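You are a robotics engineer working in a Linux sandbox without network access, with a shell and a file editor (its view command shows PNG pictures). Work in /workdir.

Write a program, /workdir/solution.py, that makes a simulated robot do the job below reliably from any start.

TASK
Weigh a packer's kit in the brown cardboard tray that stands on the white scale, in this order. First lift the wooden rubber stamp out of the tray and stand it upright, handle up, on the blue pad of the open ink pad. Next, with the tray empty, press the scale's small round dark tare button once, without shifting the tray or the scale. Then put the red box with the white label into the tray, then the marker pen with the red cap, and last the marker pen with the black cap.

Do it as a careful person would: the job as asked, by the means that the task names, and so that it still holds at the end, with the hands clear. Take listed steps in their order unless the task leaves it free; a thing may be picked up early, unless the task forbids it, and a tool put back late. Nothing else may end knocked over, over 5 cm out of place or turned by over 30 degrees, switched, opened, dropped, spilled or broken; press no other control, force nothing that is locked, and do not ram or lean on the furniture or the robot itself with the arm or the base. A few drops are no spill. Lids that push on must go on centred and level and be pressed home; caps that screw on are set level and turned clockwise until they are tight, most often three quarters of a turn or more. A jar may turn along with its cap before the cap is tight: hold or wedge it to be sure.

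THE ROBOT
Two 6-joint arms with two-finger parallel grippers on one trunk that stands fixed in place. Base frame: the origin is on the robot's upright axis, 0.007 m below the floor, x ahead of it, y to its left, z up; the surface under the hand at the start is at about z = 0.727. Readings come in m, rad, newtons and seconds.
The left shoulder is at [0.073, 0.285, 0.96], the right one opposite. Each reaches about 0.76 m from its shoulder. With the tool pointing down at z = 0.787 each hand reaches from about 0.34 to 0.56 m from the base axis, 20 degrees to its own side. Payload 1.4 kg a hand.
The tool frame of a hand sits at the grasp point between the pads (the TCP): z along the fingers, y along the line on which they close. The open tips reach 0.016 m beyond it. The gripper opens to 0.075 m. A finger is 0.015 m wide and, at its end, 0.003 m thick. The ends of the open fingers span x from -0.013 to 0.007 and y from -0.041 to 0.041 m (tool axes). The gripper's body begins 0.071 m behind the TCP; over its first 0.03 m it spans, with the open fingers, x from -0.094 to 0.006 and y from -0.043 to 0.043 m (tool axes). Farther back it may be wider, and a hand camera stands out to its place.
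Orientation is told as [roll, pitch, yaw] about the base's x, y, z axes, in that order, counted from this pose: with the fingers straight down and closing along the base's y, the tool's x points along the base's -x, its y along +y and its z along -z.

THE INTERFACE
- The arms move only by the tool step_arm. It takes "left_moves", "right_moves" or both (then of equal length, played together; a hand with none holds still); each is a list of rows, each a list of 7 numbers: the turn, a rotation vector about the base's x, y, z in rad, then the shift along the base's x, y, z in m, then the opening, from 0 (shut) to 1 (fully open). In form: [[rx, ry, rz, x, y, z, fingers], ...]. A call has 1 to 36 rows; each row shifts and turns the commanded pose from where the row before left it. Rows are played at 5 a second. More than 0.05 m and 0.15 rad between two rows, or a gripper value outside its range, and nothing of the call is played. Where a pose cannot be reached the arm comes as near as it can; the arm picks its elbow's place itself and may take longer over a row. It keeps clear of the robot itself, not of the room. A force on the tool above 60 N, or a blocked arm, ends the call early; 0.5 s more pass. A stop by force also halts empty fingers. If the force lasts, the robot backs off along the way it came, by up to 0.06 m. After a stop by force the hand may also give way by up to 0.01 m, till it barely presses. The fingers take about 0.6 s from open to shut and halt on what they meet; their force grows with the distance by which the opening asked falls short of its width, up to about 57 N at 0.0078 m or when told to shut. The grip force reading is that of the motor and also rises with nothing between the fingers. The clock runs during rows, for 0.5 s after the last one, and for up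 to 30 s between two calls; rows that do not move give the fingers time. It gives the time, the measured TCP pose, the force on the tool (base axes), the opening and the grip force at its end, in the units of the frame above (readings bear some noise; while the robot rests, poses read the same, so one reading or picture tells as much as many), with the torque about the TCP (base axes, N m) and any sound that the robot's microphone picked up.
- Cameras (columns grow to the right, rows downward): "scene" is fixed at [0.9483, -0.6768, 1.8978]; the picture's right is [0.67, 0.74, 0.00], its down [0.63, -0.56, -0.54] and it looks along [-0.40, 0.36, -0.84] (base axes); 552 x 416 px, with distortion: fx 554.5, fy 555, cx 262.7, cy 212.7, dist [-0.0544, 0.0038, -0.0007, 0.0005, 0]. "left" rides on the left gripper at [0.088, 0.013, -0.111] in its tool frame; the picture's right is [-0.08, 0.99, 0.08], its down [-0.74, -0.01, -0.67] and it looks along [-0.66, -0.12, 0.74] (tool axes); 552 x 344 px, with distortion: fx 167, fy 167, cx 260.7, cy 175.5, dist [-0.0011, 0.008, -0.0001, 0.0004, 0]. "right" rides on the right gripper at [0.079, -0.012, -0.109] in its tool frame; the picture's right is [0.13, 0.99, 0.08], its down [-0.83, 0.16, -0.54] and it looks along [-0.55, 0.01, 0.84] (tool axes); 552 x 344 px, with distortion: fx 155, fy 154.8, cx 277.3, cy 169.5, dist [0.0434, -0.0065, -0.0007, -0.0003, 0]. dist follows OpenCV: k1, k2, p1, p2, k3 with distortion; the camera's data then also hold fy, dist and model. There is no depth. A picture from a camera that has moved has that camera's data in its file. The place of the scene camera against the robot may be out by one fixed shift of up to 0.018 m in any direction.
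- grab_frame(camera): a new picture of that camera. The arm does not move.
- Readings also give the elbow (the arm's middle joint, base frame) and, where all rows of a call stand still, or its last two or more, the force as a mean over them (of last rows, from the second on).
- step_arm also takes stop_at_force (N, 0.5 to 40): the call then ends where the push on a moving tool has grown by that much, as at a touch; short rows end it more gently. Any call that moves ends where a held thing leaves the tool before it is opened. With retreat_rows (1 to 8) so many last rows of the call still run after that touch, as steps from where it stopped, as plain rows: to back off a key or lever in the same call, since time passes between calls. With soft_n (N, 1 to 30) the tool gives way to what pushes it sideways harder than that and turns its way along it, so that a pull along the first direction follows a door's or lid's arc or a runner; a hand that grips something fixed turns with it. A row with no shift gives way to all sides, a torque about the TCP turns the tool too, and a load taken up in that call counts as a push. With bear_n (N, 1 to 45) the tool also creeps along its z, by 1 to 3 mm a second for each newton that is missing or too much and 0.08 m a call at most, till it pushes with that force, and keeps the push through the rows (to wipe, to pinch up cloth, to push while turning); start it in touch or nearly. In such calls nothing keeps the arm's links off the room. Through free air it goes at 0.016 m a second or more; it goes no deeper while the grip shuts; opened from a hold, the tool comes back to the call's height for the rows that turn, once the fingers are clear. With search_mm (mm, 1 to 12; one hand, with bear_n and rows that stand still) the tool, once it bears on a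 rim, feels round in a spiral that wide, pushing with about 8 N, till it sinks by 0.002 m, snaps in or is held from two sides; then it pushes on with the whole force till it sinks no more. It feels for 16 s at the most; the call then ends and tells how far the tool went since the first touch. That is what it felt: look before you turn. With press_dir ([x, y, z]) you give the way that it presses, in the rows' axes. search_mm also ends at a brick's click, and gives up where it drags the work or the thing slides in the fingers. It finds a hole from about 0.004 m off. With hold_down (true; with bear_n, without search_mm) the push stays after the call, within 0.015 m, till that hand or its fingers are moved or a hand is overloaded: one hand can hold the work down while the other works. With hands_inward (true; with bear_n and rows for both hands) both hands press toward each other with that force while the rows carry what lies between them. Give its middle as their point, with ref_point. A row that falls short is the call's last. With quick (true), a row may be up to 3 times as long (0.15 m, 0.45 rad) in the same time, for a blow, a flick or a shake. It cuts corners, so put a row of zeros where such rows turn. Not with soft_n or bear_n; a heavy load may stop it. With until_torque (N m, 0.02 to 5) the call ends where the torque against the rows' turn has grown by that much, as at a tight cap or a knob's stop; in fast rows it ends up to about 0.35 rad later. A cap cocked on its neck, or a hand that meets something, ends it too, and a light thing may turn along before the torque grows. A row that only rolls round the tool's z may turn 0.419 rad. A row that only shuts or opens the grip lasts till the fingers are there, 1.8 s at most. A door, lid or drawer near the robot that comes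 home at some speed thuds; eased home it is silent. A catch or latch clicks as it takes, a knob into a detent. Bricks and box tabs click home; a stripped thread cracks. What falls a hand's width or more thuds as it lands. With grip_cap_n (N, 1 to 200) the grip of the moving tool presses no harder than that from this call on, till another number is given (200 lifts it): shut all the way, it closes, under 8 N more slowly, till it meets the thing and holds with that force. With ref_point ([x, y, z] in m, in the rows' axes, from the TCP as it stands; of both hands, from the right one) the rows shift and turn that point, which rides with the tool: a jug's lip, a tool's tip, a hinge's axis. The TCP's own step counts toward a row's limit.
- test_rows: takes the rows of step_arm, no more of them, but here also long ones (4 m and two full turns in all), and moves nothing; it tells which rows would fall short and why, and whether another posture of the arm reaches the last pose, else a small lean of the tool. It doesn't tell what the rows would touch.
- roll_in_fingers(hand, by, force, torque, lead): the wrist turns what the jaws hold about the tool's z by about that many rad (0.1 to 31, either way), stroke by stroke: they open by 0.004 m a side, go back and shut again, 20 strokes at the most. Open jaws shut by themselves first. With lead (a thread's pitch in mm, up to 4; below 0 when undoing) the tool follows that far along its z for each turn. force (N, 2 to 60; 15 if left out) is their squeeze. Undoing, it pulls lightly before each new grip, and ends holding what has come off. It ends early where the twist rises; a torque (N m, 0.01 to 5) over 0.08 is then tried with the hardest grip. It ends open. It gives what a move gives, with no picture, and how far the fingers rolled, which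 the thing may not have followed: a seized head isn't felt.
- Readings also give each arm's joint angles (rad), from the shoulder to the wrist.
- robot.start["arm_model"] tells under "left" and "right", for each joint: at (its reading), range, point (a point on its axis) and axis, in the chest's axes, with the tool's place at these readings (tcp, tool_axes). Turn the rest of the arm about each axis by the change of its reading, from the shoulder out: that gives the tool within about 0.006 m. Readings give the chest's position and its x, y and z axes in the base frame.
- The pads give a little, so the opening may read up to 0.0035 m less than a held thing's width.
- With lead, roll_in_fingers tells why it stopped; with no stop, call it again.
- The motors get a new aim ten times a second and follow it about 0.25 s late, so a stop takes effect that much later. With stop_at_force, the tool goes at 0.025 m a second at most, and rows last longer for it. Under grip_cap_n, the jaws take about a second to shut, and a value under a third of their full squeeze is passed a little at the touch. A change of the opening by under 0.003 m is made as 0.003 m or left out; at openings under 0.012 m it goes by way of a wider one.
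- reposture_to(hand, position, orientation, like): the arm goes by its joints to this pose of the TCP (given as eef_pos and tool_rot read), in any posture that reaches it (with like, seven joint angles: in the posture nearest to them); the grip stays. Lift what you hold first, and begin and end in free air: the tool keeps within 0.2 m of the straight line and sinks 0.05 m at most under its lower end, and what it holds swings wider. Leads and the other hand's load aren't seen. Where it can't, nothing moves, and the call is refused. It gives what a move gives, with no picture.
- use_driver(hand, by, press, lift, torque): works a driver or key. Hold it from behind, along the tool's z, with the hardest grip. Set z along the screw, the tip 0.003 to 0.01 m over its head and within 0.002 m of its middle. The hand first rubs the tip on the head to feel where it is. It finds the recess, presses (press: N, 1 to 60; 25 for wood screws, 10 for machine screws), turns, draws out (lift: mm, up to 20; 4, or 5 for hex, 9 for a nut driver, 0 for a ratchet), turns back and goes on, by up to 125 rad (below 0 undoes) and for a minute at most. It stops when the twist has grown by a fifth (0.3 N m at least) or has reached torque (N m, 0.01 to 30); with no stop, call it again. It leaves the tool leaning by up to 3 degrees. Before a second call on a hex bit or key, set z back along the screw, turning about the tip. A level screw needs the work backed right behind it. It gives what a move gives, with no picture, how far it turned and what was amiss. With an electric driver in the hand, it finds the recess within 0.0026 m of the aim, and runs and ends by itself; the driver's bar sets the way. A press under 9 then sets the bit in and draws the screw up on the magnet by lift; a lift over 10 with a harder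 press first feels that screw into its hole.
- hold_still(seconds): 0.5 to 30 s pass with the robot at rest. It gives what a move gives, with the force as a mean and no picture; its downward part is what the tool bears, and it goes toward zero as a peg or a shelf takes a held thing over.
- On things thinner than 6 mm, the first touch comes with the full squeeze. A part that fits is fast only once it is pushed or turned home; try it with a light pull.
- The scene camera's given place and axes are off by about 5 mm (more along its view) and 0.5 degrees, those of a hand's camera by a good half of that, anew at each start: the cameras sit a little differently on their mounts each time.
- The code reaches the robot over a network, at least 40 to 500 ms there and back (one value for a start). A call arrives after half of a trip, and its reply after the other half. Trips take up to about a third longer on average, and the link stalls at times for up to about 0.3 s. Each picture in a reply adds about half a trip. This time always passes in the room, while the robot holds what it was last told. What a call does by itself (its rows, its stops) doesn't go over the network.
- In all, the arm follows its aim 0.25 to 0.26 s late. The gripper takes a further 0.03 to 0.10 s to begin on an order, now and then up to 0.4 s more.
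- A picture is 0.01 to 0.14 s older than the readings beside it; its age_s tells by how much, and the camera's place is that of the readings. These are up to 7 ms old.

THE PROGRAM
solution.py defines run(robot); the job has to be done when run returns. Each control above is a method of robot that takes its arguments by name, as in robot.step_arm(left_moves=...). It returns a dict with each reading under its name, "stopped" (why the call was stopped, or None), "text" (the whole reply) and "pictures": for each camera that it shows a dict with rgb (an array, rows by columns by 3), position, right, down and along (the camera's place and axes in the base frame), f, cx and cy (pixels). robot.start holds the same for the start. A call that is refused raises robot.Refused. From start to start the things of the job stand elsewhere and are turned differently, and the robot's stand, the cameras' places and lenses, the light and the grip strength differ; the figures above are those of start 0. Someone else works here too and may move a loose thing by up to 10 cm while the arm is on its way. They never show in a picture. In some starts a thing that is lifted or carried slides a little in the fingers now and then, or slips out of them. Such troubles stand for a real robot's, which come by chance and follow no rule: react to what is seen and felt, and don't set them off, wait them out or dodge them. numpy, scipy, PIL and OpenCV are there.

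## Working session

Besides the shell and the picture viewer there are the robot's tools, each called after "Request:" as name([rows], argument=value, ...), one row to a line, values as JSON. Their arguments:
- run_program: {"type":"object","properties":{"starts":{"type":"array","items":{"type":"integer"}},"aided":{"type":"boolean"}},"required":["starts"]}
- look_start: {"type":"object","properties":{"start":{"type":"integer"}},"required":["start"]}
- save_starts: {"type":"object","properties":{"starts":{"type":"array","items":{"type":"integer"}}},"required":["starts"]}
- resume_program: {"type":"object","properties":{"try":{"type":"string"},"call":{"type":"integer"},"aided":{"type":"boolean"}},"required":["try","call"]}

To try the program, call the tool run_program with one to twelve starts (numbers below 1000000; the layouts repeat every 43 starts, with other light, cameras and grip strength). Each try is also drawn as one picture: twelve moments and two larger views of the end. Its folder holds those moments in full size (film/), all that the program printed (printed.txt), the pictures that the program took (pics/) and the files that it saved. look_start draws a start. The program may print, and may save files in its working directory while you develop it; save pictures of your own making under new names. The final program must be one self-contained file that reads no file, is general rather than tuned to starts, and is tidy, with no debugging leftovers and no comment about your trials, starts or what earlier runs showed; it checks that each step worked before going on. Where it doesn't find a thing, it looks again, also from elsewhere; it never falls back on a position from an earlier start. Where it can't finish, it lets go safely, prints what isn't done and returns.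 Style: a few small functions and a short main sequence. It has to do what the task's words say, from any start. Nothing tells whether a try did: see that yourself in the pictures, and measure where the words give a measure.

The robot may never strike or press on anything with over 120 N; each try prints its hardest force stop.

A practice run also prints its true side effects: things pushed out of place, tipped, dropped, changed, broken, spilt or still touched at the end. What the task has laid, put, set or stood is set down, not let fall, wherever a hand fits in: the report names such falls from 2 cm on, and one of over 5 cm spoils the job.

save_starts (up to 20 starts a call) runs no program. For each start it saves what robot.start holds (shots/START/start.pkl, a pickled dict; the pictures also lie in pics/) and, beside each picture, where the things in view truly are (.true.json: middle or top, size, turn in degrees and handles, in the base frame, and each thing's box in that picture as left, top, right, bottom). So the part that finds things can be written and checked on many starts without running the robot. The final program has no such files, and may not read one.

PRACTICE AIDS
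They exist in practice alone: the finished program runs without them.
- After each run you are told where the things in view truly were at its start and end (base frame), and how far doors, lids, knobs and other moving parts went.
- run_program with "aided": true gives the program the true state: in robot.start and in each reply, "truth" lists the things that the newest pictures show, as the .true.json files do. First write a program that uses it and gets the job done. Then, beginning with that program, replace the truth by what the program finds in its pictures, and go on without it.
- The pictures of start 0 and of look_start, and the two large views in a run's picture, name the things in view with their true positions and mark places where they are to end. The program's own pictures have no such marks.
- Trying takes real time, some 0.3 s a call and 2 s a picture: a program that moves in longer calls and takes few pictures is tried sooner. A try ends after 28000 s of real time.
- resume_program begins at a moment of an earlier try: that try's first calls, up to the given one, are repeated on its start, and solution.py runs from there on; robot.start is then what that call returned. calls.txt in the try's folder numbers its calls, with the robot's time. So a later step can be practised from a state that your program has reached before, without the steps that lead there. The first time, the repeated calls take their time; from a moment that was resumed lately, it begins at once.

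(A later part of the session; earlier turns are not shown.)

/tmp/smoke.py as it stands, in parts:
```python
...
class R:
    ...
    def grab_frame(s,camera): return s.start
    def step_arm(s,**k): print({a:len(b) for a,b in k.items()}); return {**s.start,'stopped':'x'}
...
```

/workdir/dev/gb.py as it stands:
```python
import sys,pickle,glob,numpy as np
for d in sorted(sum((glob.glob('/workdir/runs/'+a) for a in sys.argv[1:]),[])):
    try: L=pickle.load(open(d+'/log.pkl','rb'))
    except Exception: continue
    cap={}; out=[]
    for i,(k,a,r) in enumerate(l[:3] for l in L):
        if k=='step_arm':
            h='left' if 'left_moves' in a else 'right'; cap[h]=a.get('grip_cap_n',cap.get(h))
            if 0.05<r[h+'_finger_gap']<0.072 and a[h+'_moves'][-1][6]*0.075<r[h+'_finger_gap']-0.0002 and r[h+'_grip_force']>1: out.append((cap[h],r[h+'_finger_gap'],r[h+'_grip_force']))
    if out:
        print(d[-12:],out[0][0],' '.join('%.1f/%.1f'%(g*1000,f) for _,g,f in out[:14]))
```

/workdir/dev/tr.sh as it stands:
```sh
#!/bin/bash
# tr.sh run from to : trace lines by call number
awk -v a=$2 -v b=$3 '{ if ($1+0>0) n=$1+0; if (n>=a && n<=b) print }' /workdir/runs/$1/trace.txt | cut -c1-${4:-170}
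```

```bash
cd /workdir; cat runs/016_start2/printed.txt; cat runs/016_start2/calls.txt | head -5; sed -n 70,82p runs/019_start19/calls.txt | cut -c1-200; python dev/gb.py '00*' '010*' '011*'
```

```text
71.0: 70.7/0.2 70.7/0.0 | 70.8: 70.7/0.0 70.7/0.2 | 70.6: 70.7/0.1 70.7/0.0 | 70.4: 70.7/0.1 70.7/0.1 | 70.2: 69.8/0.1 69.8/0.0 | 70.0: 69.8/0.1 69.8/0.0 | 69.8: 69.8/0.2 69.8/0.1 | 69.6: 69.8/0.1 69.8/0.1 | 69.4: 69.8/0.1 69.8/0.0 | 69.2: 68.8/0.1 68.8/0.0 | 69.0: 68.8/0.1 68.8/0.0 | 68.8: 68.8/0.1 68.8/0.1 | 68.6: 68.8/0.1 68.8/0.2 | 68.4: 68.8/0.0 68.8/0.1 | 68.2: 67.9/0.1 67.9/0.1 | 68.0: 67.9/0.2 67.9/0.1 | 67.8: 67.9/0.2 67.9/0.1 | 67.6: 67.9/0.0 67.9/0.0 |
71.0: 70.9/0.0 70.9/0.0 | 70.8: 70.9/0.0 70.9/0.0 | 70.6: 70.9/0.3 70.9/0.4 | 70.4: 70.0/0.3 70.0/0.1 | 70.2: 70.0/0.1 70.0/0.1 | 70.0: 70.0/0.5 70.0/0.3 | 69.8: 70.0/0.5 70.0/0.8 | 69.6: 70.0/0.0 70.0/0.2 | 69.4: 69.3/1.7 69.3/2.0 | 69.2: 69.3/1.8 69.3/1.2 | 69.0: 68.8/0.0crack 68.8/0.0 | 68.8: 68.8/0.1 68.8/0.1 | 68.6: 68.8/0.1 68.8/0.0 | 68.4: 68.8/0.0 68.8/0.0 | 68.2: 67.9/0.0 67.9/0.0 | 68.0: 67.9/0.0 67.9/0.1 | 67.8: 67.9/0.0 67.9/0.1 | 67.6: 67.9/0.1 67.9/0.0 |
1 0.2 s grab_frame
2 1.7 s grab_frame
3 2.6 s grab_frame
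4 11.4 s step_arm
5 15.2 s step_arm
70 124.1 s step_arm
71 125.4 s step_arm
72 126.5 s step_arm
73 127.8 s step_arm
74 129.3 s step_arm
75 130.4 s step_arm
76 132.5 s step_arm
77 133.7 s hold_still
78 135.9 s step_arm
79 140.4 s step_arm
80 141.6 s hold_still
81 142.8 s hold_still
82 144.0 s hold_still
s/009_start7 15 68.5/12.7 68.5/12.0 68.5/11.8 68.5/12.9 68.5/12.0 68.5/11.6 68.5/12.2 68.5/12.2 68.5/11.5 68.5/12.3 68.5/12.0 68.5/11.9 68.5/11.8 68.5/12.5
s/010_start1 15 68.4/12.7 68.4/12.2 68.4/12.3 68.4/12.2 68.4/12.1 68.4/12.6 68.4/12.6 68.4/11.7 68.4/12.2 68.4/11.9 68.4/12.4 68.4/11.4 68.4/12.2 68.4/12.3
s/010_start2 15 62.3/8.5 59.6/9.3 59.4/10.1 58.0/10.0
s/010_start4 15 68.8/11.0 68.8/11.3 68.8/11.2 68.8/10.6 68.8/12.2 68.8/11.6 68.8/11.6 68.8/11.3 68.8/11.2 68.8/10.9 68.8/10.8 68.8/11.4 68.8/11.5 68.8/11.5
```

```bash
cd /workdir; cat > solution.py <<'E'
def run(robot):
    def f(r): return '%.1f/%.1f%s'%(r[h+'_finger_gap']*1000,r[h+'_grip_force'],r.get('heard') or '')
    def go(o,n=2,**k): return robot.step_arm(**{h+'_moves':[[0]*6+[o/75]]*n},**k)
    h='left'; go(75,grip_cap_n=200)
    out=[]
    for i in range(14):
        w=71.5-0.45*i
        out+=['%.1f:'%w,f(go(w,grip_cap_n=5)),f(robot.hold_still(seconds=0.5)),'|']; go(75)
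    print('free',*out)
    out=[]
    for s in (75,74.2,73.4,72.6):
        go(60); out+=[s,f(go(s)),f(go(s-6)),'|']
    print('phase',*out)
    h='right'; out=[]
    for w in (71,70.5,70,69.5,69.5,69,69,69,68.5,68.5,68.5,68,68,67.5,67):
        out+=['%.1f:'%w,f(go(w,grip_cap_n=7)),f(robot.hold_still(seconds=0.5)),'|']; go(75)
    print('box',*out)
E
```

```text
(no output)
```

Request:
resume_program(try="019_start19", call=75)

```text
start 19: the program ran to its end; ended at 257 s after 100 calls; force stops 0; side effects: bag box broken; the hand isn't clear of bag box; picture: runs/020_start19/film.png
truly, at the start (base frame, m): rubber stamp middle [0.451, 0.035, 0.787], turned 83.0 degrees; ink pad top [0.475, 0.256, 0.74], turned 96.0 degrees; packing scale tare button middle [0.333, -0.007, 0.745], slid to -0.0 (shut 0.0, open 0.002); sealed box of zip bags middle [0.357, -0.164, 0.743], turned -139.0 degrees; packing tray middle [0.451, 0.035, 0.769], turned 83.0 degrees; marker pen middle [0.656, -0.267, 0.735], turned 145.0 degrees; marker pen middle [0.679, 0.101, 0.735], turned -159.0 degrees; packing scale middle [0.425, 0.038, 0.735], turned -97.0 degrees; ink pad middle [0.439, 0.253, 0.734], turned 96.0 degrees
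truly, at the end (base frame, m): rubber stamp middle [0.479, 0.257, 0.779], turned 96.0 degrees; ink pad top [0.475, 0.256, 0.74], turned 96.0 degrees; packing scale tare button middle [0.333, -0.007, 0.745], slid to -0.0 (shut 0.0, open 0.002); sealed box of zip bags middle [0.349, -0.17, 0.743], turned -140.0 degrees; packing tray middle [0.451, 0.035, 0.769], turned 83.0 degrees; marker pen middle [0.679, 0.101, 0.735], turned -159.0 degrees; packing scale middle [0.425, 0.038, 0.735], turned -97.0 degrees; ink pad middle [0.439, 0.253, 0.734], turned 96.0 degrees
truly, parts that move: packing scale tare button slides from 0 (shut) to 2 (open) mm: -0 at the start, -0 to 0.9 on the way, -0 at the end
free 71.5: 71.6/0.1 71.6/0.0 | 71.0: 71.6/0.0 71.6/0.1 | 70.6: 70.9/0.0 70.9/0.1 | 70.2: 70.9/0.0 70.9/0.0 | 69.7: 70.9/0.0 70.9/0.0 | 69.2: 68.8/0.1 68.8/0.0 | 68.8: 68.8/0.0 68.8/0.0 | 68.3: 67.7/0.1 67.7/0.1 | 67.9: 68.8/0.0 68.8/0.2 | 67.5: 66.2/0.0 66.2/0.1 | 67.0: 65.9/0.1 65.9/0.1 | 66.5: 65.9/0.0 65.9/0.0 | 66.1: 65.9/0.0 65.9/0.0 | 65.7: 66.2/0.1 66.2/0.0 |
phase 75 74.9/0.1 69.1/0.1 | 74.2 74.2/0.1 68.4/0.1 | 73.4 73.4/0.1 67.3/0.1 | 72.6 72.4/0.0 66.6/0.0 |
box 71.0: 72.0/0.1 72.0/0.1 | 70.5: 72.0/0.0 72.0/0.2 | 70.0: 69.1/0.9 69.1/1.6 | 69.5: 69.1/1.7 69.1/1.9 | 69.5: 69.1/1.8 69.1/1.4 | 69.0: 69.1/0.0crack 69.1/0.1 | 69.0: 69.1/0.1 69.1/0.1 | 69.0: 69.1/0.1 69.1/0.0 | 68.5: 69.5/0.1 69.5/0.0 | 68.5: 68.8/0.0 68.8/0.0 | 68.5: 68.8/0.0 68.8/0.0 | 68.0: 67.7/0.1 67.7/0.0 | 68.0: 69.5/0.1 69.5/0.1 | 67.5: 66.2/0.1 66.2/0.1 | 67.0: 66.2/0.1 66.2/0.0 |
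```

```bash
cd /workdir; cat > solution.py <<'E'
def run(robot):
    def f(r): return '%.1f/%.1f%s'%(r[h+'_finger_gap']*1000,r[h+'_grip_force'],r.get('heard') or '')
    def go(o,n=2,**k): return robot.step_arm(**{h+'_moves':[[0]*6+[o/75]]*n},**k)
    h='right'
    for w,cap,n in ((0,1,40),(0,1.5,20),(69.5,7,15),(69.4,200,15),(69.0,1,5),(69.0,200,5)):
        out=[]
        for _ in range(n):
            out+=[f(go(w,grip_cap_n=cap))]; go(75)
        print(w,cap,*out)
E
```

```text
(no output)
```

Request:
resume_program(try="019_start19", call=75)

```text
start 19: the program ran to its end; ended at 396 s after 200 calls; force stops 0; side effects: bag box broken; the hand isn't clear of bag box; picture: runs/021_start19/film.png
truly, at the start (base frame, m): rubber stamp middle [0.451, 0.035, 0.787], turned 83.0 degrees; ink pad top [0.475, 0.256, 0.74], turned 96.0 degrees; packing scale tare button middle [0.333, -0.007, 0.745], slid to -0.0 (shut 0.0, open 0.002); sealed box of zip bags middle [0.357, -0.164, 0.743], turned -139.0 degrees; packing tray middle [0.451, 0.035, 0.769], turned 83.0 degrees; marker pen middle [0.656, -0.267, 0.735], turned 145.0 degrees; marker pen middle [0.679, 0.101, 0.735], turned -159.0 degrees; packing scale middle [0.425, 0.038, 0.735], turned -97.0 degrees; ink pad middle [0.439, 0.253, 0.734], turned 96.0 degrees
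truly, at the end (base frame, m): rubber stamp middle [0.479, 0.257, 0.779], turned 96.0 degrees; ink pad top [0.475, 0.256, 0.74], turned 96.0 degrees; packing scale tare button middle [0.333, -0.007, 0.745], slid to -0.0 (shut 0.0, open 0.002); sealed box of zip bags middle [0.349, -0.17, 0.743], turned -140.0 degrees; packing tray middle [0.451, 0.035, 0.769], turned 83.0 degrees; marker pen middle [0.656, -0.267, 0.735], turned 145.0 degrees; marker pen middle [0.679, 0.101, 0.735], turned -159.0 degrees; packing scale middle [0.425, 0.038, 0.735], turned -97.0 degrees; ink pad middle [0.439, 0.253, 0.734], turned 96.0 degrees
truly, parts that move: packing scale tare button slides from 0 (shut) to 2 (open) mm: -0 at the start, -0 to -0 on the way, -0 at the end
0 1 69.1/1.7 69.1/1.7 69.1/1.7 69.1/1.9 69.1/1.7 69.1/2.3 69.1/2.0 69.1/1.1 69.1/0.8 69.1/1.5 69.1/1.9 69.1/1.8 69.1/1.9 69.1/1.9 69.1/1.7 69.1/1.3 69.1/1.8 69.1/2.0 69.1/1.9 69.1/1.5 69.1/1.4 69.1/1.5 69.1/1.1 69.1/1.8 69.1/2.0 69.1/1.7 69.1/2.0 69.1/1.4 69.1/2.3 69.1/1.4 69.1/1.5 69.1/1.7 69.1/1.7 69.1/1.7 69.1/1.8 69.1/1.9 69.1/1.2 69.1/0.9 69.1/1.7 69.1/1.4
0 1.5 69.1/1.8 69.5/1.7 69.1/1.9 69.1/1.7 69.5/1.2 69.1/1.6 69.1/1.5 69.1/1.9 69.1/1.6 69.1/2.2 69.1/1.7 69.1/1.8 69.5/2.0 69.1/2.0 69.1/2.6 69.1/2.4 69.5/1.8 69.1/2.0 69.1/2.1 69.1/1.1
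69.5 7 69.1/1.5 69.1/1.7 69.5/1.5 70.6/0.1 69.1/2.5 69.1/2.0 69.5/1.7 69.1/1.7 69.1/1.9 69.1/2.3 69.1/1.7 69.1/1.4 69.5/1.2 69.5/1.4 69.1/1.6
69.4 200 69.1/1.9 69.1/1.7 69.1/1.9 69.1/2.0 69.1/2.4 69.1/2.1 69.1/1.7 69.1/1.8 69.1/1.9 69.1/1.7 69.1/1.6 69.1/1.7 69.1/1.8 69.1/2.0 69.1/1.4
69.0 1 69.1/1.9 69.1/2.3 69.1/1.3 69.1/1.6 69.1/1.9
69.0 200 68.8/0.1crack 68.8/0.1 68.8/0.0 68.8/0.0 68.8/0.1
```

```bash
cd /workdir; python - <<'E'
import json,glob,collections
c=collections.Counter()
for f in glob.glob('shots/*/pics/*scene*.true.json'):
    d=json.load(open(f)); 
    for t in (d if isinstance(d,list) else d.get('things',d)):
        if 'zip' in str(t): c[str(t.get('size'))]+=1
print(c)
E
cat > solution.py <<'E'
def run(robot):
    def f(r): return '%.1f/%.1f%s%s'%(r[h+'_finger_gap']*1000,r[h+'_grip_force'],r.get('heard') or '','STOP' if r['stopped'] else '')
    def go(o,n=2,dz=0,**k): return robot.step_arm(**{h+'_moves':[[0]*5+[dz,o/75]]*n},**k)
    h='right'; z0=robot.start[h+'_eef_pos'][2]-0.0015
    def down(o):
        for _ in range(6):
            z=robot.hold_still(seconds=0.5)[h+'_eef_pos'][2]
            if z-z0<0.001: break
            go(o,2,-(z-z0)/2)
    def mean(): return '%.2f'%(sum(robot.hold_still(seconds=0.5)[h+'_grip_force'] for _ in range(6))/6)
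    for w,cap in ((0,1.5),(69.1,200),(69.4,200),(69.6,200),(69.8,200),(70.0,200),(70.2,200)):
        print(w,cap,f(go(w,grip_cap_n=cap)),mean(),'lift',f(go(w,3,0.008)),f(robot.hold_still(seconds=10)),mean(),f(robot.hold_still(seconds=20)),mean())
        robot.grab_frame(camera=h)
        down(w); go(75)
E
```

```text
Counter({'[0.07, 0.12, 0.035]': 60})
```

Request:
resume_program(try="019_start19", call=75)

```text
start 19: the program ran to its end; ended at 583 s after 211 calls; force stops 1, the hardest at 60 N; side effects: bag box broken; the hand isn't clear of bag box; picture: runs/022_start19/film.png
truly, at the start (base frame, m): rubber stamp middle [0.451, 0.035, 0.787], turned 83.0 degrees; ink pad top [0.475, 0.256, 0.74], turned 96.0 degrees; packing scale tare button middle [0.333, -0.007, 0.745], slid to -0.0 (shut 0.0, open 0.002); sealed box of zip bags middle [0.357, -0.164, 0.743], turned -139.0 degrees; packing tray middle [0.451, 0.035, 0.769], turned 83.0 degrees; marker pen middle [0.656, -0.267, 0.735], turned 145.0 degrees; marker pen middle [0.679, 0.101, 0.735], turned -159.0 degrees; packing scale middle [0.425, 0.038, 0.735], turned -97.0 degrees; ink pad middle [0.439, 0.253, 0.734], turned 96.0 degrees
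truly, at the end (base frame, m): rubber stamp middle [0.479, 0.257, 0.779], turned 96.0 degrees; ink pad top [0.475, 0.256, 0.74], turned 96.0 degrees; packing scale tare button middle [0.333, -0.007, 0.745], slid to -0.0 (shut 0.0, open 0.002); sealed box of zip bags middle [0.351, -0.168, 0.739], turned -138.0 degrees; packing tray middle [0.451, 0.035, 0.769], turned 83.0 degrees; marker pen middle [0.656, -0.267, 0.735], turned 145.0 degrees; marker pen middle [0.679, 0.101, 0.735], turned -159.0 degrees; packing scale middle [0.425, 0.038, 0.735], turned -97.0 degrees; ink pad middle [0.439, 0.253, 0.734], turned 96.0 degrees
truly, parts that move: packing scale tare button slides from 0 (shut) to 2 (open) mm: -0 at the start, -0 to -0 on the way, -0 at the end
0 1.5 69.1/1.7 1.48 lift 69.1/1.6 69.1/1.6 2.02 69.1/1.6 1.68
69.1 200 69.1/0.1crack 0.05 lift 69.1/0.1 69.1/0.2 0.05 69.1/0.1 0.05
69.4 200 69.1/0.1 0.08 lift 69.1/0.0 69.1/0.2 0.07 69.1/0.1 0.07
69.6 200 69.8/0.1 0.07 lift 69.8/0.1 69.8/0.4 0.25 69.8/0.0 0.28
69.8 200 69.8/0.1 0.02 lift 69.8/0.1STOP 69.8/0.0 0.03 69.8/0.1 0.03
70.0 200 69.8/0.1 0.03 lift 69.8/0.0 69.8/0.1 0.05 69.8/0.1 0.08
70.2 200 69.8/0.2 0.07 lift 69.8/0.0 69.8/0.0 0.07 69.8/0.0 0.05
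```

```bash
cd /workdir; cat > solution.py <<'E'
def run(robot):
    def f(r): return '%.1f/%.1f%s%s'%(r[h+'_finger_gap']*1000,r[h+'_grip_force'],r.get('heard') or '','STOP' if r['stopped'] else '')
    def go(o,n=2,dz=0,**k): return robot.step_arm(**{h+'_moves':[[0]*5+[dz,o/75]]*n},**k)
    h='right'; z0=robot.start[h+'_eef_pos'][2]-0.0015
    def down(o):
        for _ in range(6):
            z=robot.hold_still(seconds=0.5)[h+'_eef_pos'][2]
            if z-z0<0.001: break
            go(o,3,-(z-z0)/3)
    def mean(): return '%.2f'%(sum(robot.hold_still(seconds=0.5)[h+'_grip_force'] for _ in range(6))/6)
    for w,cap in ((0,1.5),(69.45,200),(69.6,200),(69.75,200)):
        print(w,cap,f(go(w,grip_cap_n=cap)),mean(),'lift',f(go(w,3,0.008)),mean())
        robot.grab_frame(camera=h)
        if w==0:
            go(w,3,0.02)
            for a in (0.03,0.06,0.1):
                r=robot.step_arm(right_moves=[[0]*5+[s*a,0] for s in (1,0,-1,0)*3],quick=True); print('shake',a,f(r)); robot.grab_frame(camera=h)
        down(w); go(75)
E
```

```text
(no output)
```

Request:
resume_program(try="019_start19", call=75)

```text
start 19: the program ran to its end; ended at 269 s after 111 calls; force stops 0; side effects: bag box broken; the hand isn't clear of bag box; picture: runs/023_start19/film.png
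truly, at the start (base frame, m): rubber stamp middle [0.451, 0.035, 0.787], turned 83.0 degrees; ink pad top [0.475, 0.256, 0.74], turned 96.0 degrees; packing scale tare button middle [0.333, -0.007, 0.745], slid to -0.0 (shut 0.0, open 0.002); sealed box of zip bags middle [0.357, -0.164, 0.743], turned -139.0 degrees; packing tray middle [0.451, 0.035, 0.769], turned 83.0 degrees; marker pen middle [0.656, -0.267, 0.735], turned 145.0 degrees; marker pen middle [0.679, 0.101, 0.735], turned -159.0 degrees; packing scale middle [0.425, 0.038, 0.735], turned -97.0 degrees; ink pad middle [0.439, 0.253, 0.734], turned 96.0 degrees
truly, at the end (base frame, m): rubber stamp middle [0.479, 0.257, 0.779], turned 96.0 degrees; ink pad top [0.475, 0.256, 0.74], turned 96.0 degrees; packing scale tare button middle [0.333, -0.007, 0.745], slid to -0.0 (shut 0.0, open 0.002); sealed box of zip bags middle [0.35, -0.167, 0.739], turned -138.0 degrees; packing tray middle [0.451, 0.035, 0.769], turned 83.0 degrees; marker pen middle [0.656, -0.267, 0.735], turned 145.0 degrees; marker pen middle [0.679, 0.101, 0.735], turned -159.0 degrees; packing scale middle [0.425, 0.038, 0.735], turned -97.0 degrees; ink pad middle [0.439, 0.253, 0.734], turned 96.0 degrees
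truly, parts that move: packing scale tare button slides from 0 (shut) to 2 (open) mm: -0 at the start, -0 to -0 on the way, -0 at the end
0 1.5 69.1/1.7 1.48 lift 69.1/1.6 2.15
shake 0.03 69.5/2.2
shake 0.06 69.1/1.7
shake 0.1 69.1/2.2
69.45 200 69.1/2.1 1.67 lift 69.5/2.5 2.38
69.6 200 69.1/0.1crack 0.08 lift 69.1/0.0 0.03
69.75 200 69.8/0.1 0.03 lift 69.8/0.0 0.02
```

```bash
cd /workdir; ls runs/023_start19/pics | tail -14; python - <<'E'
import glob,cv2,numpy as np
fs=sorted(glob.glob('/workdir/runs/023_start19/pics/*right.png'))[-7:-3]
ims=[cv2.imread(f) for f in fs]; print(fs)
cv2.imwrite('/workdir/view/t.png',np.vstack([np.hstack(ims[:2]),np.hstack(ims[2:4])]))
E
```

```text
112_right.json
112_right.png
116_right.json
116_right.png
118_right.json
118_right.png
120_right.json
120_right.png
146_right.json
146_right.png
174_right.json
174_right.png
205_right.json
205_right.png
['/workdir/runs/023_start19/pics/112_right.png', '/workdir/runs/023_start19/pics/116_right.png', '/workdir/runs/023_start19/pics/118_right.png', '/workdir/runs/023_start19/pics/120_right.png']
```

View /workdir/view/t.png

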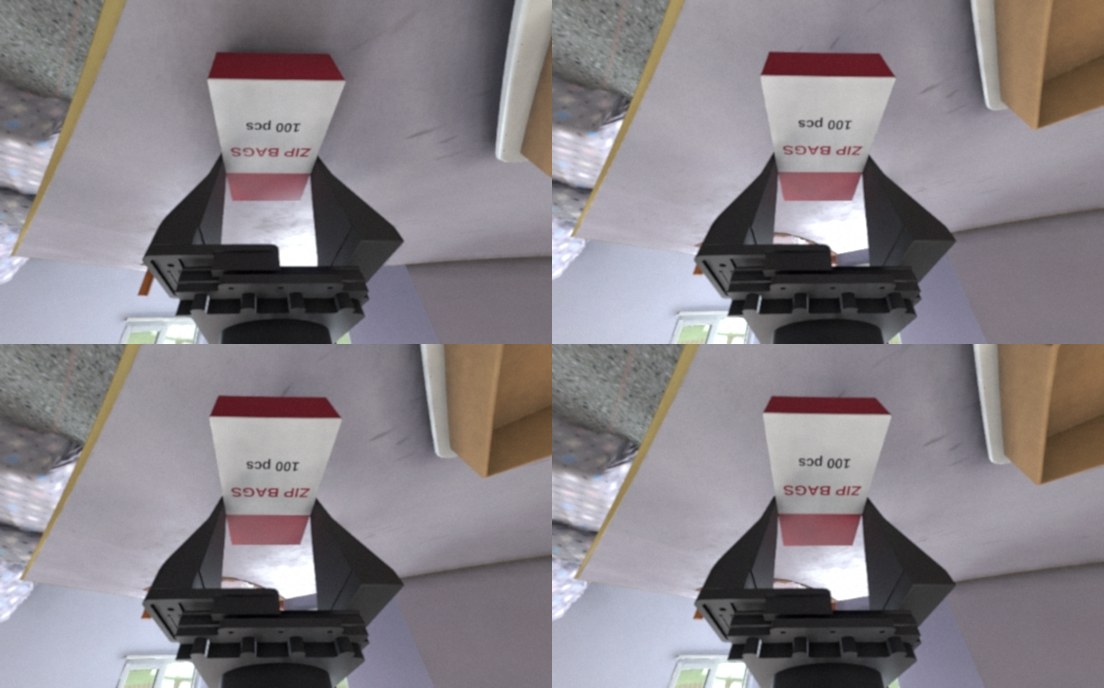

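```bash
cd /workdir; grep -n "PLAN red" runs/019_start15/trace.txt | head -1; dev/tr.sh 019_start15 105 400 200
```

```text
36:100 PLAN red pen ('right', '(1 2 11|-176 20 -167)', array([ 6., 21., 13., 63.]))
107 look right red pen True 0/1 tra0.80 red0.95 bla0.47 sca0.95 (543 -249 753|64 0 0) err[1.6 2.2 -4.0 -12.8 -0.5 12.0]
110   crept [-0.0 -0.4 -0.1 0.7 0.4 -0.7] F [-5.4, -0.4, 1.7]
113   fingers 0.0158 17.8 F [-3.9, -0.4, 0.5] t 205.9
   ! 115 {'stopped': 'stopped in row 8 (right hand): the held thing left the tool; the commanded pose is now the measured one'}
While bringing the red pen: stopped in row 8 (right hand): the held thing left the tool; the commanded pose is now the measured one
118   fingers 0.0149 0.0 F [0.6, -1.3, -1.0] t 214.4
122 look right red pen True 4/5 0/1 tra0.94 bla0.90 sca0.96 box0.90 red0.96 (542 -197 753|62 -0 -0) err[0.6 2.0 -3.7 -9.7 -0.9 13.8]
122 PLAN red pen ('right', '(1 2 11|-176 20 -167)', array([14., 24.,  7., 52.]))
124   fingers 0.0746 0.1 F [3.7, 0.1, -0.4] t 224.8
126 look right red pen True 0/1 tra0.89 bla0.94 sca0.95 red0.92 (543 -198 753|62 0 -0) err[0.7 2.4 -3.1 -8.6 1.7 14.5]
129 look right red pen True 0/1 tra0.83 bla0.86 sca0.96 red0.94 (544 -199 753|62 0 -0) err[1.0 2.4 -2.9 -6.8 0.7 13.2]
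132   crept [-0.0 -0.3 -0.2 1.5 -0.8 1.0] F [-2.1, 0.3, 2.5]
134   fingers 0.0158 16.4 F [-0.7, -0.8, 2.6] t 238.5
137 look right tray True 0/1 tra0.84 ink0.76 bla0.94 sca0.97 sta0.57 box0.72 red0.95 (473 37 762|49 0 0) err[0.1 1.9 -3.6 -5.0 -0.3 12.3] (6 -0 12|180 -21 -168)
140 look right tray True 0/1 tra0.81 ink0.68 bla0.93 sca0.97 sta0.58 box0.75 red0.93 (473 37 762|49 0 0) err[0.0 2.2 -3.3 -6.6 1.3 11.1] (6 -0 11|-180 -21 -168)
143 look right tray True 0/1 tra0.82 ink0.50 bla0.93 sca0.96 sta0.60 box0.69 red0.90 (474 36 762|49 0 -0) err[0.2 2.6 -3.0 -4.5 1.4 11.5] (6 -0 11|180 -21 -168)
146 look right tray True 0/1 tra0.84 ink0.16 bla0.95 sca0.93 box0.69 red0.81 (473 36 762|49 0 -0) err[0.1 2.2 -3.2 -5.5 0.0 12.2] (5 -0 13|180 -20 -168)
149   crept [0.2 -0.4 0.0 0.6 1.1 0.9] F [1.1, 0.8, 1.0]
151   fingers 0.0228 0.0 F [2.3, 1.3, 1.2] t 260.0
155 look right red pen True 0/1 tra0.85 ink0.60 bla0.94 sca0.97 sta0.58 box0.79 red0.88 (508 7 774|49 -0 0) err[0.2 2.1 -3.3 -5.4 -0.3 11.1]
155 PLAN black pen ('right', '(-24 11 12|173 -7 -138)', array([ 24.,  43.,  11., 115.]))
157   fingers 0.0749 0.0 F [-1.0, -0.2, -2.3] t 267.9
   ! 158 {'right hand out of reach, approached as far as the arm can': 'row 29 (row 29: the arm is stretched; short by 0.005 m and 0.035 rad)'}
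160 look right black pen True 0/1 bla0.91 (690 10 753|144 0 0) err[0.1 3.0 -3.2 -6.0 -0.4 5.3]
164 look right black pen True 0/1 bla0.93 (688 13 753|143 0 0) err[1.0 4.2 -3.1 -5.4 -1.4 3.0]
168   crept [-0.1 0.0 0.1 -0.9 0.5 0.1] F [-3.7, -1.4, 2.7]
171   fingers 0.0 0.1 F [1.5, 0.7, 1.7] t 288.0
While bringing the black pen: the fingers missed the black pen
174   fingers 0.0151 0.0 F [-8.4, -4.0, 3.1] t 292.0
179 look right black pen True 0/1 bla0.93 (686 24 753|142 0 0) err[0.3 6.4 -5.8 -12.6 0.9 10.3]
179 PLAN black pen None
179 PLAN black pen ('right', '(-46 11 12|166 -15 -136)', array([ 26.,  51.,   0., 115.]))
181   fingers 0.0749 0.1 F [-1.7, -0.1, -2.7] t 301.4
183 look right black pen True 0/1 bla0.89 (684 23 753|143 0 0) err[-0.1 5.6 -6.0 -11.9 1.3 3.9]
187 look right black pen True 0/1 bla0.94 (686 22 753|142 0 0) err[-0.4 5.4 -5.9 -12.6 1.6 4.8]
190   crept [-0.3 -0.2 -0.2 -0.0 -0.7 0.7] F [1.1, 0.7, 0.9]
193   fingers 0.0151 17.2 F [-4.0, -2.5, 1.5] t 315.7
While bringing the black pen: the black pen cannot be set down as it is held
   ! 196 {'stopped': 'stopped in row 5 (right hand): the held thing left the tool; the commanded pose is now the measured one'}
Lowering the load where it is: stopped in row 5 (right hand): the held thing left the tool; the commanded pose is now the measured one
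199   fingers 0.0149 0.0 F [3.5, 1.6, 0.7] t 324.8
204 look right black pen True 0/1 bla0.91 (686 39 753|149 -0 0) err[-0.9 6.6 -7.8 -18.2 -0.8 5.3]
204 PLAN black pen None
204 PLAN black pen None
While bringing the black pen: no hand can take the black pen
207   fingers 0.03 0.0 F [-7.8, -4.1, 0.1] t 335.2
212 look right black pen True 0/1 tra0.32 sca0.56 bla0.90 (695 28 753|156 -0 0) err[-0.9 3.5 -2.2 -12.8 -5.7 4.3]
212 PLAN black pen None
212 PLAN black pen None
While bringing the black pen: no hand can take the black pen
215   fingers 0.0451 0.2 F [-0.4, 0.1, -1.7] t 345.3
220 look right black pen True 0/1 tra0.77 sca0.93 bla0.94 (696 26 753|155 0 0) err[-0.8 3.7 -2.5 -12.4 -5.2 6.3]
220 PLAN black pen None
220 PLAN black pen None
While bringing the black pen: no hand can take the black pen
223   fingers 0.06 0.1 F [0.6, 0.2, -0.9] t 355.6
228 look right black pen True 0/1 tra0.85 sca0.94 red0.18 bla0.94 (706 36 753|155 0 0) err[1.0 2.7 -3.3 -8.2 -1.4 4.9]
228 PLAN black pen None
228 PLAN black pen None
While bringing the black pen: no hand can take the black pen
231   fingers 0.0749 0.1 F [3.7, 1.3, 1.1] t 365.7
235 look right black pen True 0/1 tra0.84 sca0.86 bla0.95 (706 38 753|155 0 0) err[1.8 2.8 -2.0 -6.2 -0.5 2.0]
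235 PLAN black pen None
235 PLAN black pen None
While bringing the black pen: no hand can take the black pen
238   fingers 0.0749 0.1 F [7.2, 3.2, 2.7] t 374.6
244 look right black pen True 0/1 bla0.89 (703 38 753|154 0 -0) err[1.9 3.2 -1.9 -5.3 -0.6 1.8]
Giving up: the black pen has not got to the tray
247   fingers 0.0749 0.1 F [-1.0, -0.6, -1.2] t 384.9
   ! 251 {'right hand out of reach, approached as far as the arm can': 'row 4 (row 4: the arm is stretched; short by 0.004 m and 0.017 rad)'}
Not done: put the black pen into the tray; check the result
calls 255 robot time 402.9 cpu 47
```

View /workdir/runs/019_start15/film.png

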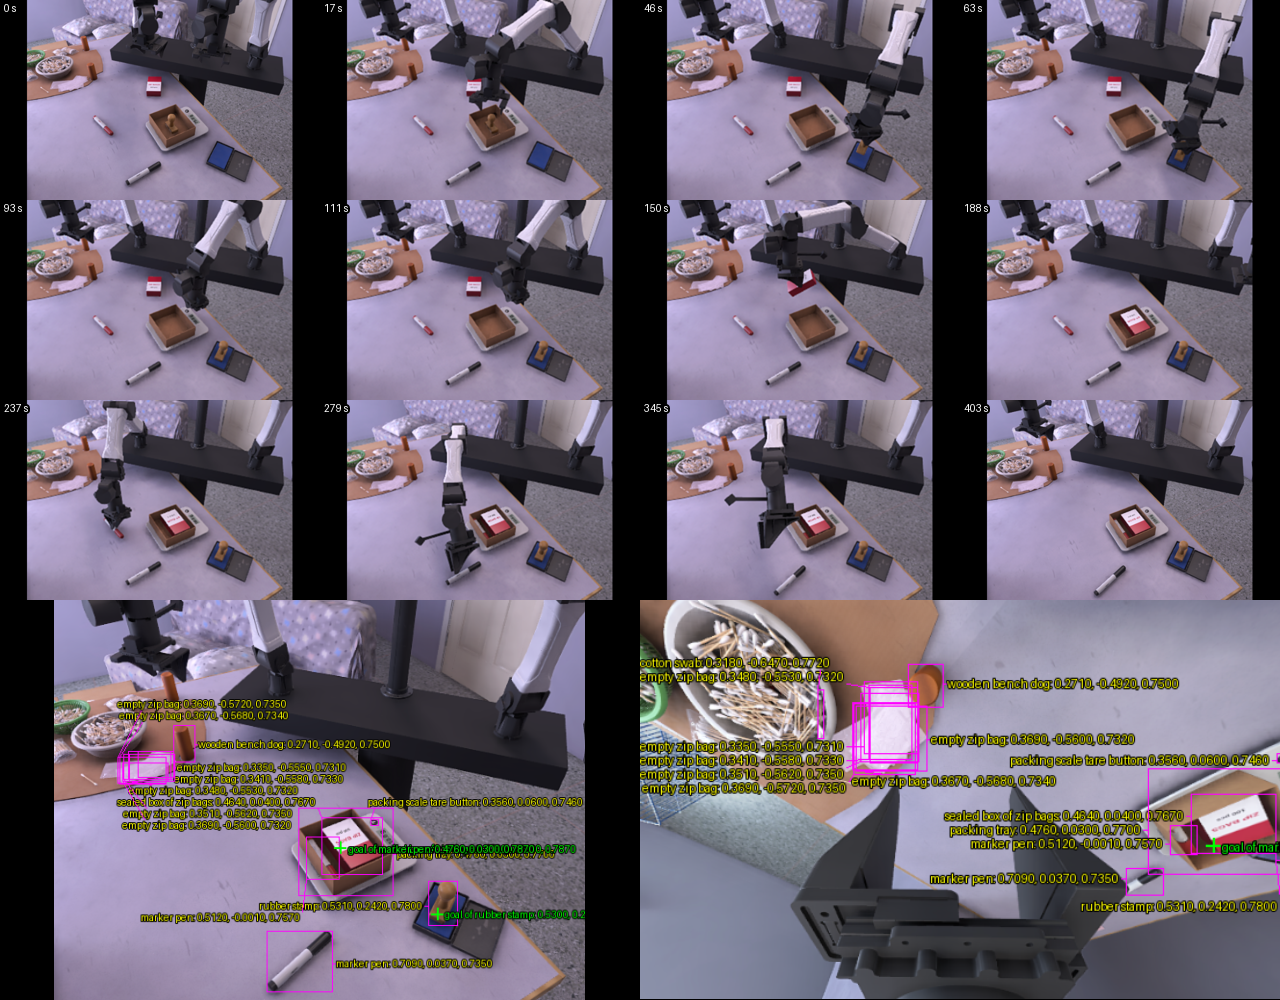

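```bash
cd /workdir; cat dev/p1.py dev/lib1.py; python - <<'E'
import pickle,numpy as np
np.set_printoptions(precision=3,suppress=True)
s=pickle.load(open('/workdir/shots/0/start.pkl','rb'))
for k,v in s['arm_model']['left'].items(): print(k,np.array(v))
E
```

```text
from lib1 import *
import time,types
from multiprocessing import Pool
class Stop(Exception): pass
def one(i):
    s,T=shot(i); b=Bench(types.SimpleNamespace(start=s)); b.things=true_things(T); b.table=T['box']['foot_top_z'][0]
    b.things['tray']=b.things['scale'].copy(); b.known_top=ConvexHull([p[:2,3] for p in b.things.values()]).equations
    for n in ('red pen','black pen'): b.things[n][2,3]=b.table+.009
    t0=time.time()
    def d(n,depth=0):
        pl=GOALS[n][0](b,n); r=best_grip(b,n,pl); via=r is None
        if via: pl=places_on_table(b,n); r=best_grip(b,n,pl)
        if r is None or depth>2: return f'{n[:3]} NONE|'
        h,g=r; c2,tool=best_release(b,h,n,g,pl); p=tool@inverse(g); r1=h.posture(b.things[n]@g)[1]; q=inverse(b.things['tray'])@p
        o='%s %s %.0f r%.2f'%(n[:3],h.side[0],c2,r1)
        if 'pen' in n: o+=' h%.0f t%.0f x%.0f s%.0f'%(q[2,3]*1000-13,np.degrees(q[2,0]),g[0,3]*1000,np.degrees(np.arcsin(abs(g[2,1]))))
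        if n=='box': o+=' y%.0f t%.0f p%.0f'%(q[1,3]*1000,np.degrees(q[2,0]),-np.degrees(np.arcsin(g[2,0])))
        b.things[n]=settled(n,p,without(b.things,n),b.table)
        return o+' VIA '+d(n,depth+1) if via else o+'|'
    o=d('stamp')
    def tr(b,h,goal): raise Stop('c%.0f '%(1000*clearance(carried(shift(z=-HOVER-.022)@goal,hand_skin(0)),{'tray':b.things['tray']}))+h.side[0]+str(Rotation.from_matrix((inverse(b.things['scale'])@goal@FINGERS_DOWN)[:3,:3]).as_euler('ZYX',degrees=True).round().astype(int)))
    sys.modules['lib1'].travel=tr
    try: press_tare(b)
    except Exception as e: o+=str(e)
    return ' '.join([str(i),o,d('box'),d('red pen'),d('black pen'),'%.0fs'%(time.time()-t0)])
for l in Pool(2).imap(one,range(int(sys.argv[1]),int(sys.argv[2]))): print(l)
from lib0 import *
import glob
for f in sorted(glob.glob('/workdir/src/*.py')): exec(compile(open(f).read(),f,'exec'),globals())
def true_things(T):
    o={}
    def P(c,yaw): return shift(*c)@turn('z',yaw)
    if 'tray' in T: t=T['tray']; o['tray']=P([*t['centre'][:2],t['foot_top_z'][0]],t['yaw'])
    if 'scale' in T: t=T['scale']; o['scale']=P([*t['centre'][:2],t['foot_top_z'][1]],t['yaw']+180)@shift(y=-.026)
    if 'blue' in T: o['ink pad']=P(T['blue']['top'],T['blue']['yaw'])
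    for k in ('stamp','box','red pen','black pen'):
        if k in T: o[k]=P(T[k]['centre'],T[k]['yaw'])
    return o
def hand_things(tool,gap): return {'finger +':tool@shift(y=gap/2),'finger -':tool@shift(y=-gap/2),'palm':tool}
def tool_of(r,h):
    p,R=pose(r,h); return pose_of(p,R)
def draw(view,things,rgb,s=2,names=None,reach=None):
    im=cv2.resize(rgb[...,::-1],None,fx=s,fy=s,interpolation=cv2.INTER_CUBIC)
    for n in names or things:
        for u in view.project(visible_edges(view,n,things)[0]):
            cv2.circle(im,tuple(np.round(((u+.5)*s-.5)*8).astype(int)),5,(0,255,0),-1,cv2.LINE_AA,3)
    return im
def fit_group(view,things,names,pivot,sig,reaches=(24,16,10,6,4,3,2,2),extra=()):
    """move the named things rigidly; returns the 4x4 motion"""
    M=np.eye(4); base=shift(*pivot); tw=np.zeros(6); things=dict(things); orig=dict(things)
    for reach in reaches:
        E=[edge_misses(view,n,things,reach) for n in names]
        p,g,m,w=(np.concatenate(c) for c in zip(*E))
        J=np.hstack([np.cross(p-pivot-tw[3:],g),g]); d=np.zeros(6); Pi=np.diag(1/np.array(sig)**2)
        for _ in range(5):
            ww=w/(1+((m-J@d)/(reach/4))**2)
            d=np.linalg.solve((J.T*ww)@J+Pi,(J.T*ww)@m-Pi@tw)
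        tw=twist_between(base,twisted(twisted(base,tw),d)); M=twisted(base,tw)@inverse(base)
        for n in [*names,*extra]: things[n]=M@orig[n]
    return M,np.sqrt(np.sum(ww*(m-J@d)**2)/ww.sum()),ww.sum()
at [0.877 0.517 0.    1.133 1.483 1.563 0.874]
range [[-2.583  3.019]
 [-1.536  2.059]
 [ 0.     0.   ]
 [ 0.035  3.054]
 [-1.536  1.536]
 [ 0.035  3.107]
 [-2.059  2.059]]
point [[ 0.06   0.3   -0.041]
 [ 0.073  0.285  0.   ]
 [ 0.073  0.285  0.   ]
 [ 0.156  0.184  0.229]
 [ 0.316 -0.007  0.27 ]
 [ 0.341 -0.038  0.196]
 [ 0.316 -0.008  0.16 ]]
axis [[ 0.     0.    -1.   ]
 [ 0.769  0.64   0.   ]
 [ 0.     0.     0.   ]
 [ 0.769  0.64   0.   ]
 [ 0.769  0.64   0.   ]
 [ 0.64  -0.769  0.008]
 [ 0.001  0.011  1.   ]]
slides [False False False False False False False]
tcp [ 0.272 -0.009  0.029]
tool_axes [[-1.     0.003  0.001]
 [ 0.003  1.    -0.011]
 [-0.001 -0.011 -1.   ]]
```

```bash
cd /workdir/dev; export OMP_NUM_THREADS=1 OPENBLAS_NUM_THREADS=1; time python p1.py 0 43 | sed 's/sta [lr].*\] box/box/' 
```

```text
0 box r 1 r0.64 y15 t0 p-0| red r 2 r0.24 h12 t0 x0 s12| bla r 5 r0.24 h18 t0 x0 s34| 2s
1 box r 1 r0.73 y15 t0 p-0| red r 2 r0.84 h15 t-0 x-1 s0| bla l 3 r0.70 h18 t0 x0 s0| 4s
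2 box r 1 r0.61 y15 t0 p-0| red r 3 r0.18 h12 t0 x2 s12| bla l 3 r0.87 h18 t0 x0 s0| 2s
3 box r 1 r0.70 y15 t0 p-0| red r 3 r0.47 h15 t-0 x-1 s0| bla l 3 r0.68 h18 t0 x0 s0| 2s
4 box r 1 r0.80 y15 t0 p-0| red r 2 r0.28 h9 t-0 x1 s12| bla l 4 r0.27 h18 t-0 x25 s12| 1s
5 box r 1 r0.58 y15 t0 p-0| red r 3 r0.52 h18 t0 x-2 s0| bla l 3 r0.46 h18 t-0 x-4 s0| 2s
6 box r 1 r0.80 y15 t0 p-0| red r 3 r0.24 h9 t-0 x-0 s24| bla l 5 r0.17 h21 t-0 x5 s12| 3s
7 box r 1 r0.84 y15 t0 p-0| red r 3 r0.64 h15 t0 x-4 s0| bla l 3 r0.62 h18 t0 x0 s12| 2s
8 box r 1 r0.88 y15 t-0 p15| red r 2 r0.53 h9 t-0 x1 s12| bla l 4 r0.48 h21 t0 x-5 s0| 4s
9 box r 1 r0.58 y15 t0 p-0| red r 3 r0.24 h12 t-0 x4 s12| bla r 3 r0.13 h18 t0 x0 s12| 2s
10 box r 2 r0.51 y15 t-0 p35| red r 4 r0.81 h15 t-0 x5 s12| bla l 4 r0.10 h18 t-0 x16 s24| 3s
11 box r 1 r0.52 y15 t0 p-15| red r 2 r0.58 h15 t-0 x-4 s0| bla r 3 r0.43 h18 t0 x-2 s0| 2s
12 box r 1 r0.54 y15 t0 p20| red r 2 r0.61 h12 t0 x2 s12| bla l 7 r0.33 h21 t0 x-25 s12| 2s
13 box r 1 r0.60 y15 t0 p-0| red r 4 r0.10 h18 t-0 x-18 s12| bla l 6 r0.31 h24 t0 x1 s34| 3s
14 box l 1 r0.52 y15 t0 p-0| red l 2 r0.31 h9 t-0 x-16 s12| bla l 4 r0.16 h18 t0 x0 s24| 1s
15 box l 2 r0.27 y15 t-0 p35| red r 2 r0.93 h9 t-0 x1 s12| bla r 12 r0.04 h33 t16 x0 s42| 1s
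16 box r 3 r0.52 y12 t-0 p-20| red r 4 r0.37 h21 t-0 x-16 s0| bla l 4 r0.88 h21 t0 x-2 s12| 6s
17 box r 1 r0.73 y15 t0 p-0| red r 2 r0.40 h12 t0 x0 s12| bla r 3 r0.34 h18 t-0 x-0 s12| 2s
18 box r 1 r0.50 y15 t0 p-0| red r 3 r0.29 h18 t0 x-2 s0| bla l 3 r0.39 h18 t0 x-22 s0| 2s
19 box r 1 r0.60 y15 t-0 p15| red r 4 r0.41 h21 t-0 x5 s0| bla l 6 r0.06 h18 t0 x-40 s24| 1s
20 box r 1 r0.62 y15 t0 p-0| red r 2 r0.50 h9 t0 x-4 s12| bla l 3 r0.80 h18 t-0 x-4 s0| 1s
21 box r 1 r0.47 y15 t0 p-0| red r 2 r0.45 h15 t0 x-4 s0| bla l 4 r0.88 h18 t0 x2 s12| 1s
22 box r 1 r0.68 y15 t0 p20| red r 3 r0.58 h15 t-0 x5 s12| bla l 4 r0.10 h18 t0 x22 s24| 2s
23 box r 1 r0.56 y15 t0 p-0| red r 2 r0.36 h9 t0 x-4 s12| bla l 4 r0.94 h18 t0 x-2 s0| 1s
24 box r 1 r0.48 y15 t-0 p10| red r 3 r0.57 h15 t0 x1 s0| bla l 4 r0.38 h18 t0 x-5 s12| 1s
25 box r 1 r0.49 y15 t0 p30| red r 3 r0.84 h12 t0 x-2 s12| bla l 3 r0.40 h18 t0 x-2 s12| 7s
26 box l 1 r0.32 y15 t0 p-0| red r 3 r0.75 h12 t0 x2 s12| bla l 3 r0.85 h18 t0 x-19 s0| 4s
27 box r 1 r0.73 y15 t0 p-0| red r 3 r0.21 h9 t0 x-4 s12| bla r 4 r0.58 h18 t0 x0 s24| 1s
28 box r 2 r0.72 y15 t0 p-15| red r 12 r0.10 h18 t16 x19 s42| bla l 6 r0.25 h21 t0 x50 s12| 1s
29 box r 1 r0.38 y15 t-0 p10| red r 4 r0.25 h15 t0 x19 s12| bla l 3 r0.44 h18 t0 x2 s12| 1s
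30 box r 3 r0.63 y15 t-0 p35| red r 4 r0.11 h12 t8 x50 s24| bla l 4 r0.20 h18 t-0 x-2 s24| 1s
31 box r 1 r0.83 y15 t0 p-0| red r 3 r0.60 h18 t-0 x2 s0| bla r 3 r0.34 h18 t0 x-4 s12| 2s
32 box r 2 r0.88 y15 t0 p20| red r 4 r0.28 h18 t-0 x-2 s24| bla l 3 r0.35 h18 t0 x-2 s0| 3s
33 box r 1 r0.64 y15 t0 p20| red r 3 r0.54 h15 t0 x1 s0| bla l 7 r0.12 h21 t0 x-50 s0| 2s
34 box r 1 r0.62 y15 t0 p-0| red r 4 r0.23 h12 t-0 x2 s24| bla r 5 r0.12 h18 t-0 x-50 s24| 4s
35 box r 2 r0.57 y15 t-0 p25| red r 4 r0.05 h9 t-8 x-50 s34| bla l 5 r0.10 h18 t0 x20 s24| 4s
36 box r 1 r0.53 y15 t0 p-0| red r 2 r0.18 h9 t-0 x1 s12| bla l 5 r0.11 h18 t-0 x-50 s24| 1s
37 box r 1 r0.74 y15 t0 p-0| red r 2 r0.62 h15 t0 x1 s0| bla l 3 r0.49 h18 t0 x-4 s0| 2s
38 box l 1 r0.31 y-15 t-0 p25| red r 5 r0.53 h21 t0 x2 s12| bla l 3 r0.40 h18 t-0 x1 s12| 8s
39 box r 1 r0.52 y15 t-0 p25| red r 3 r0.52 h9 t0 x-1 s12| bla l 4 r0.27 h21 t-0 x25 s0| 1s
40 box r 1 r0.53 y15 t0 p-0| red r 3 r0.53 h18 t-0 x2 s0| bla l 6 r0.25 h18 t0 x-18 s12| 2s
41 box r 1 r0.55 y15 t0 p-0| red r 2 r0.40 h9 t0 x-4 s12| bla r 4 r0.18 h21 t-0 x1 s12| 2s
42 box r 1 r0.45 y15 t0 p-0| red r 2 r0.53 h15 t0 x-4 s0| bla r 3 r0.47 h18 t0 x-2 s12| 2s
real	0m52.579s
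user	1m43.231s
sys	0m0.112s
```

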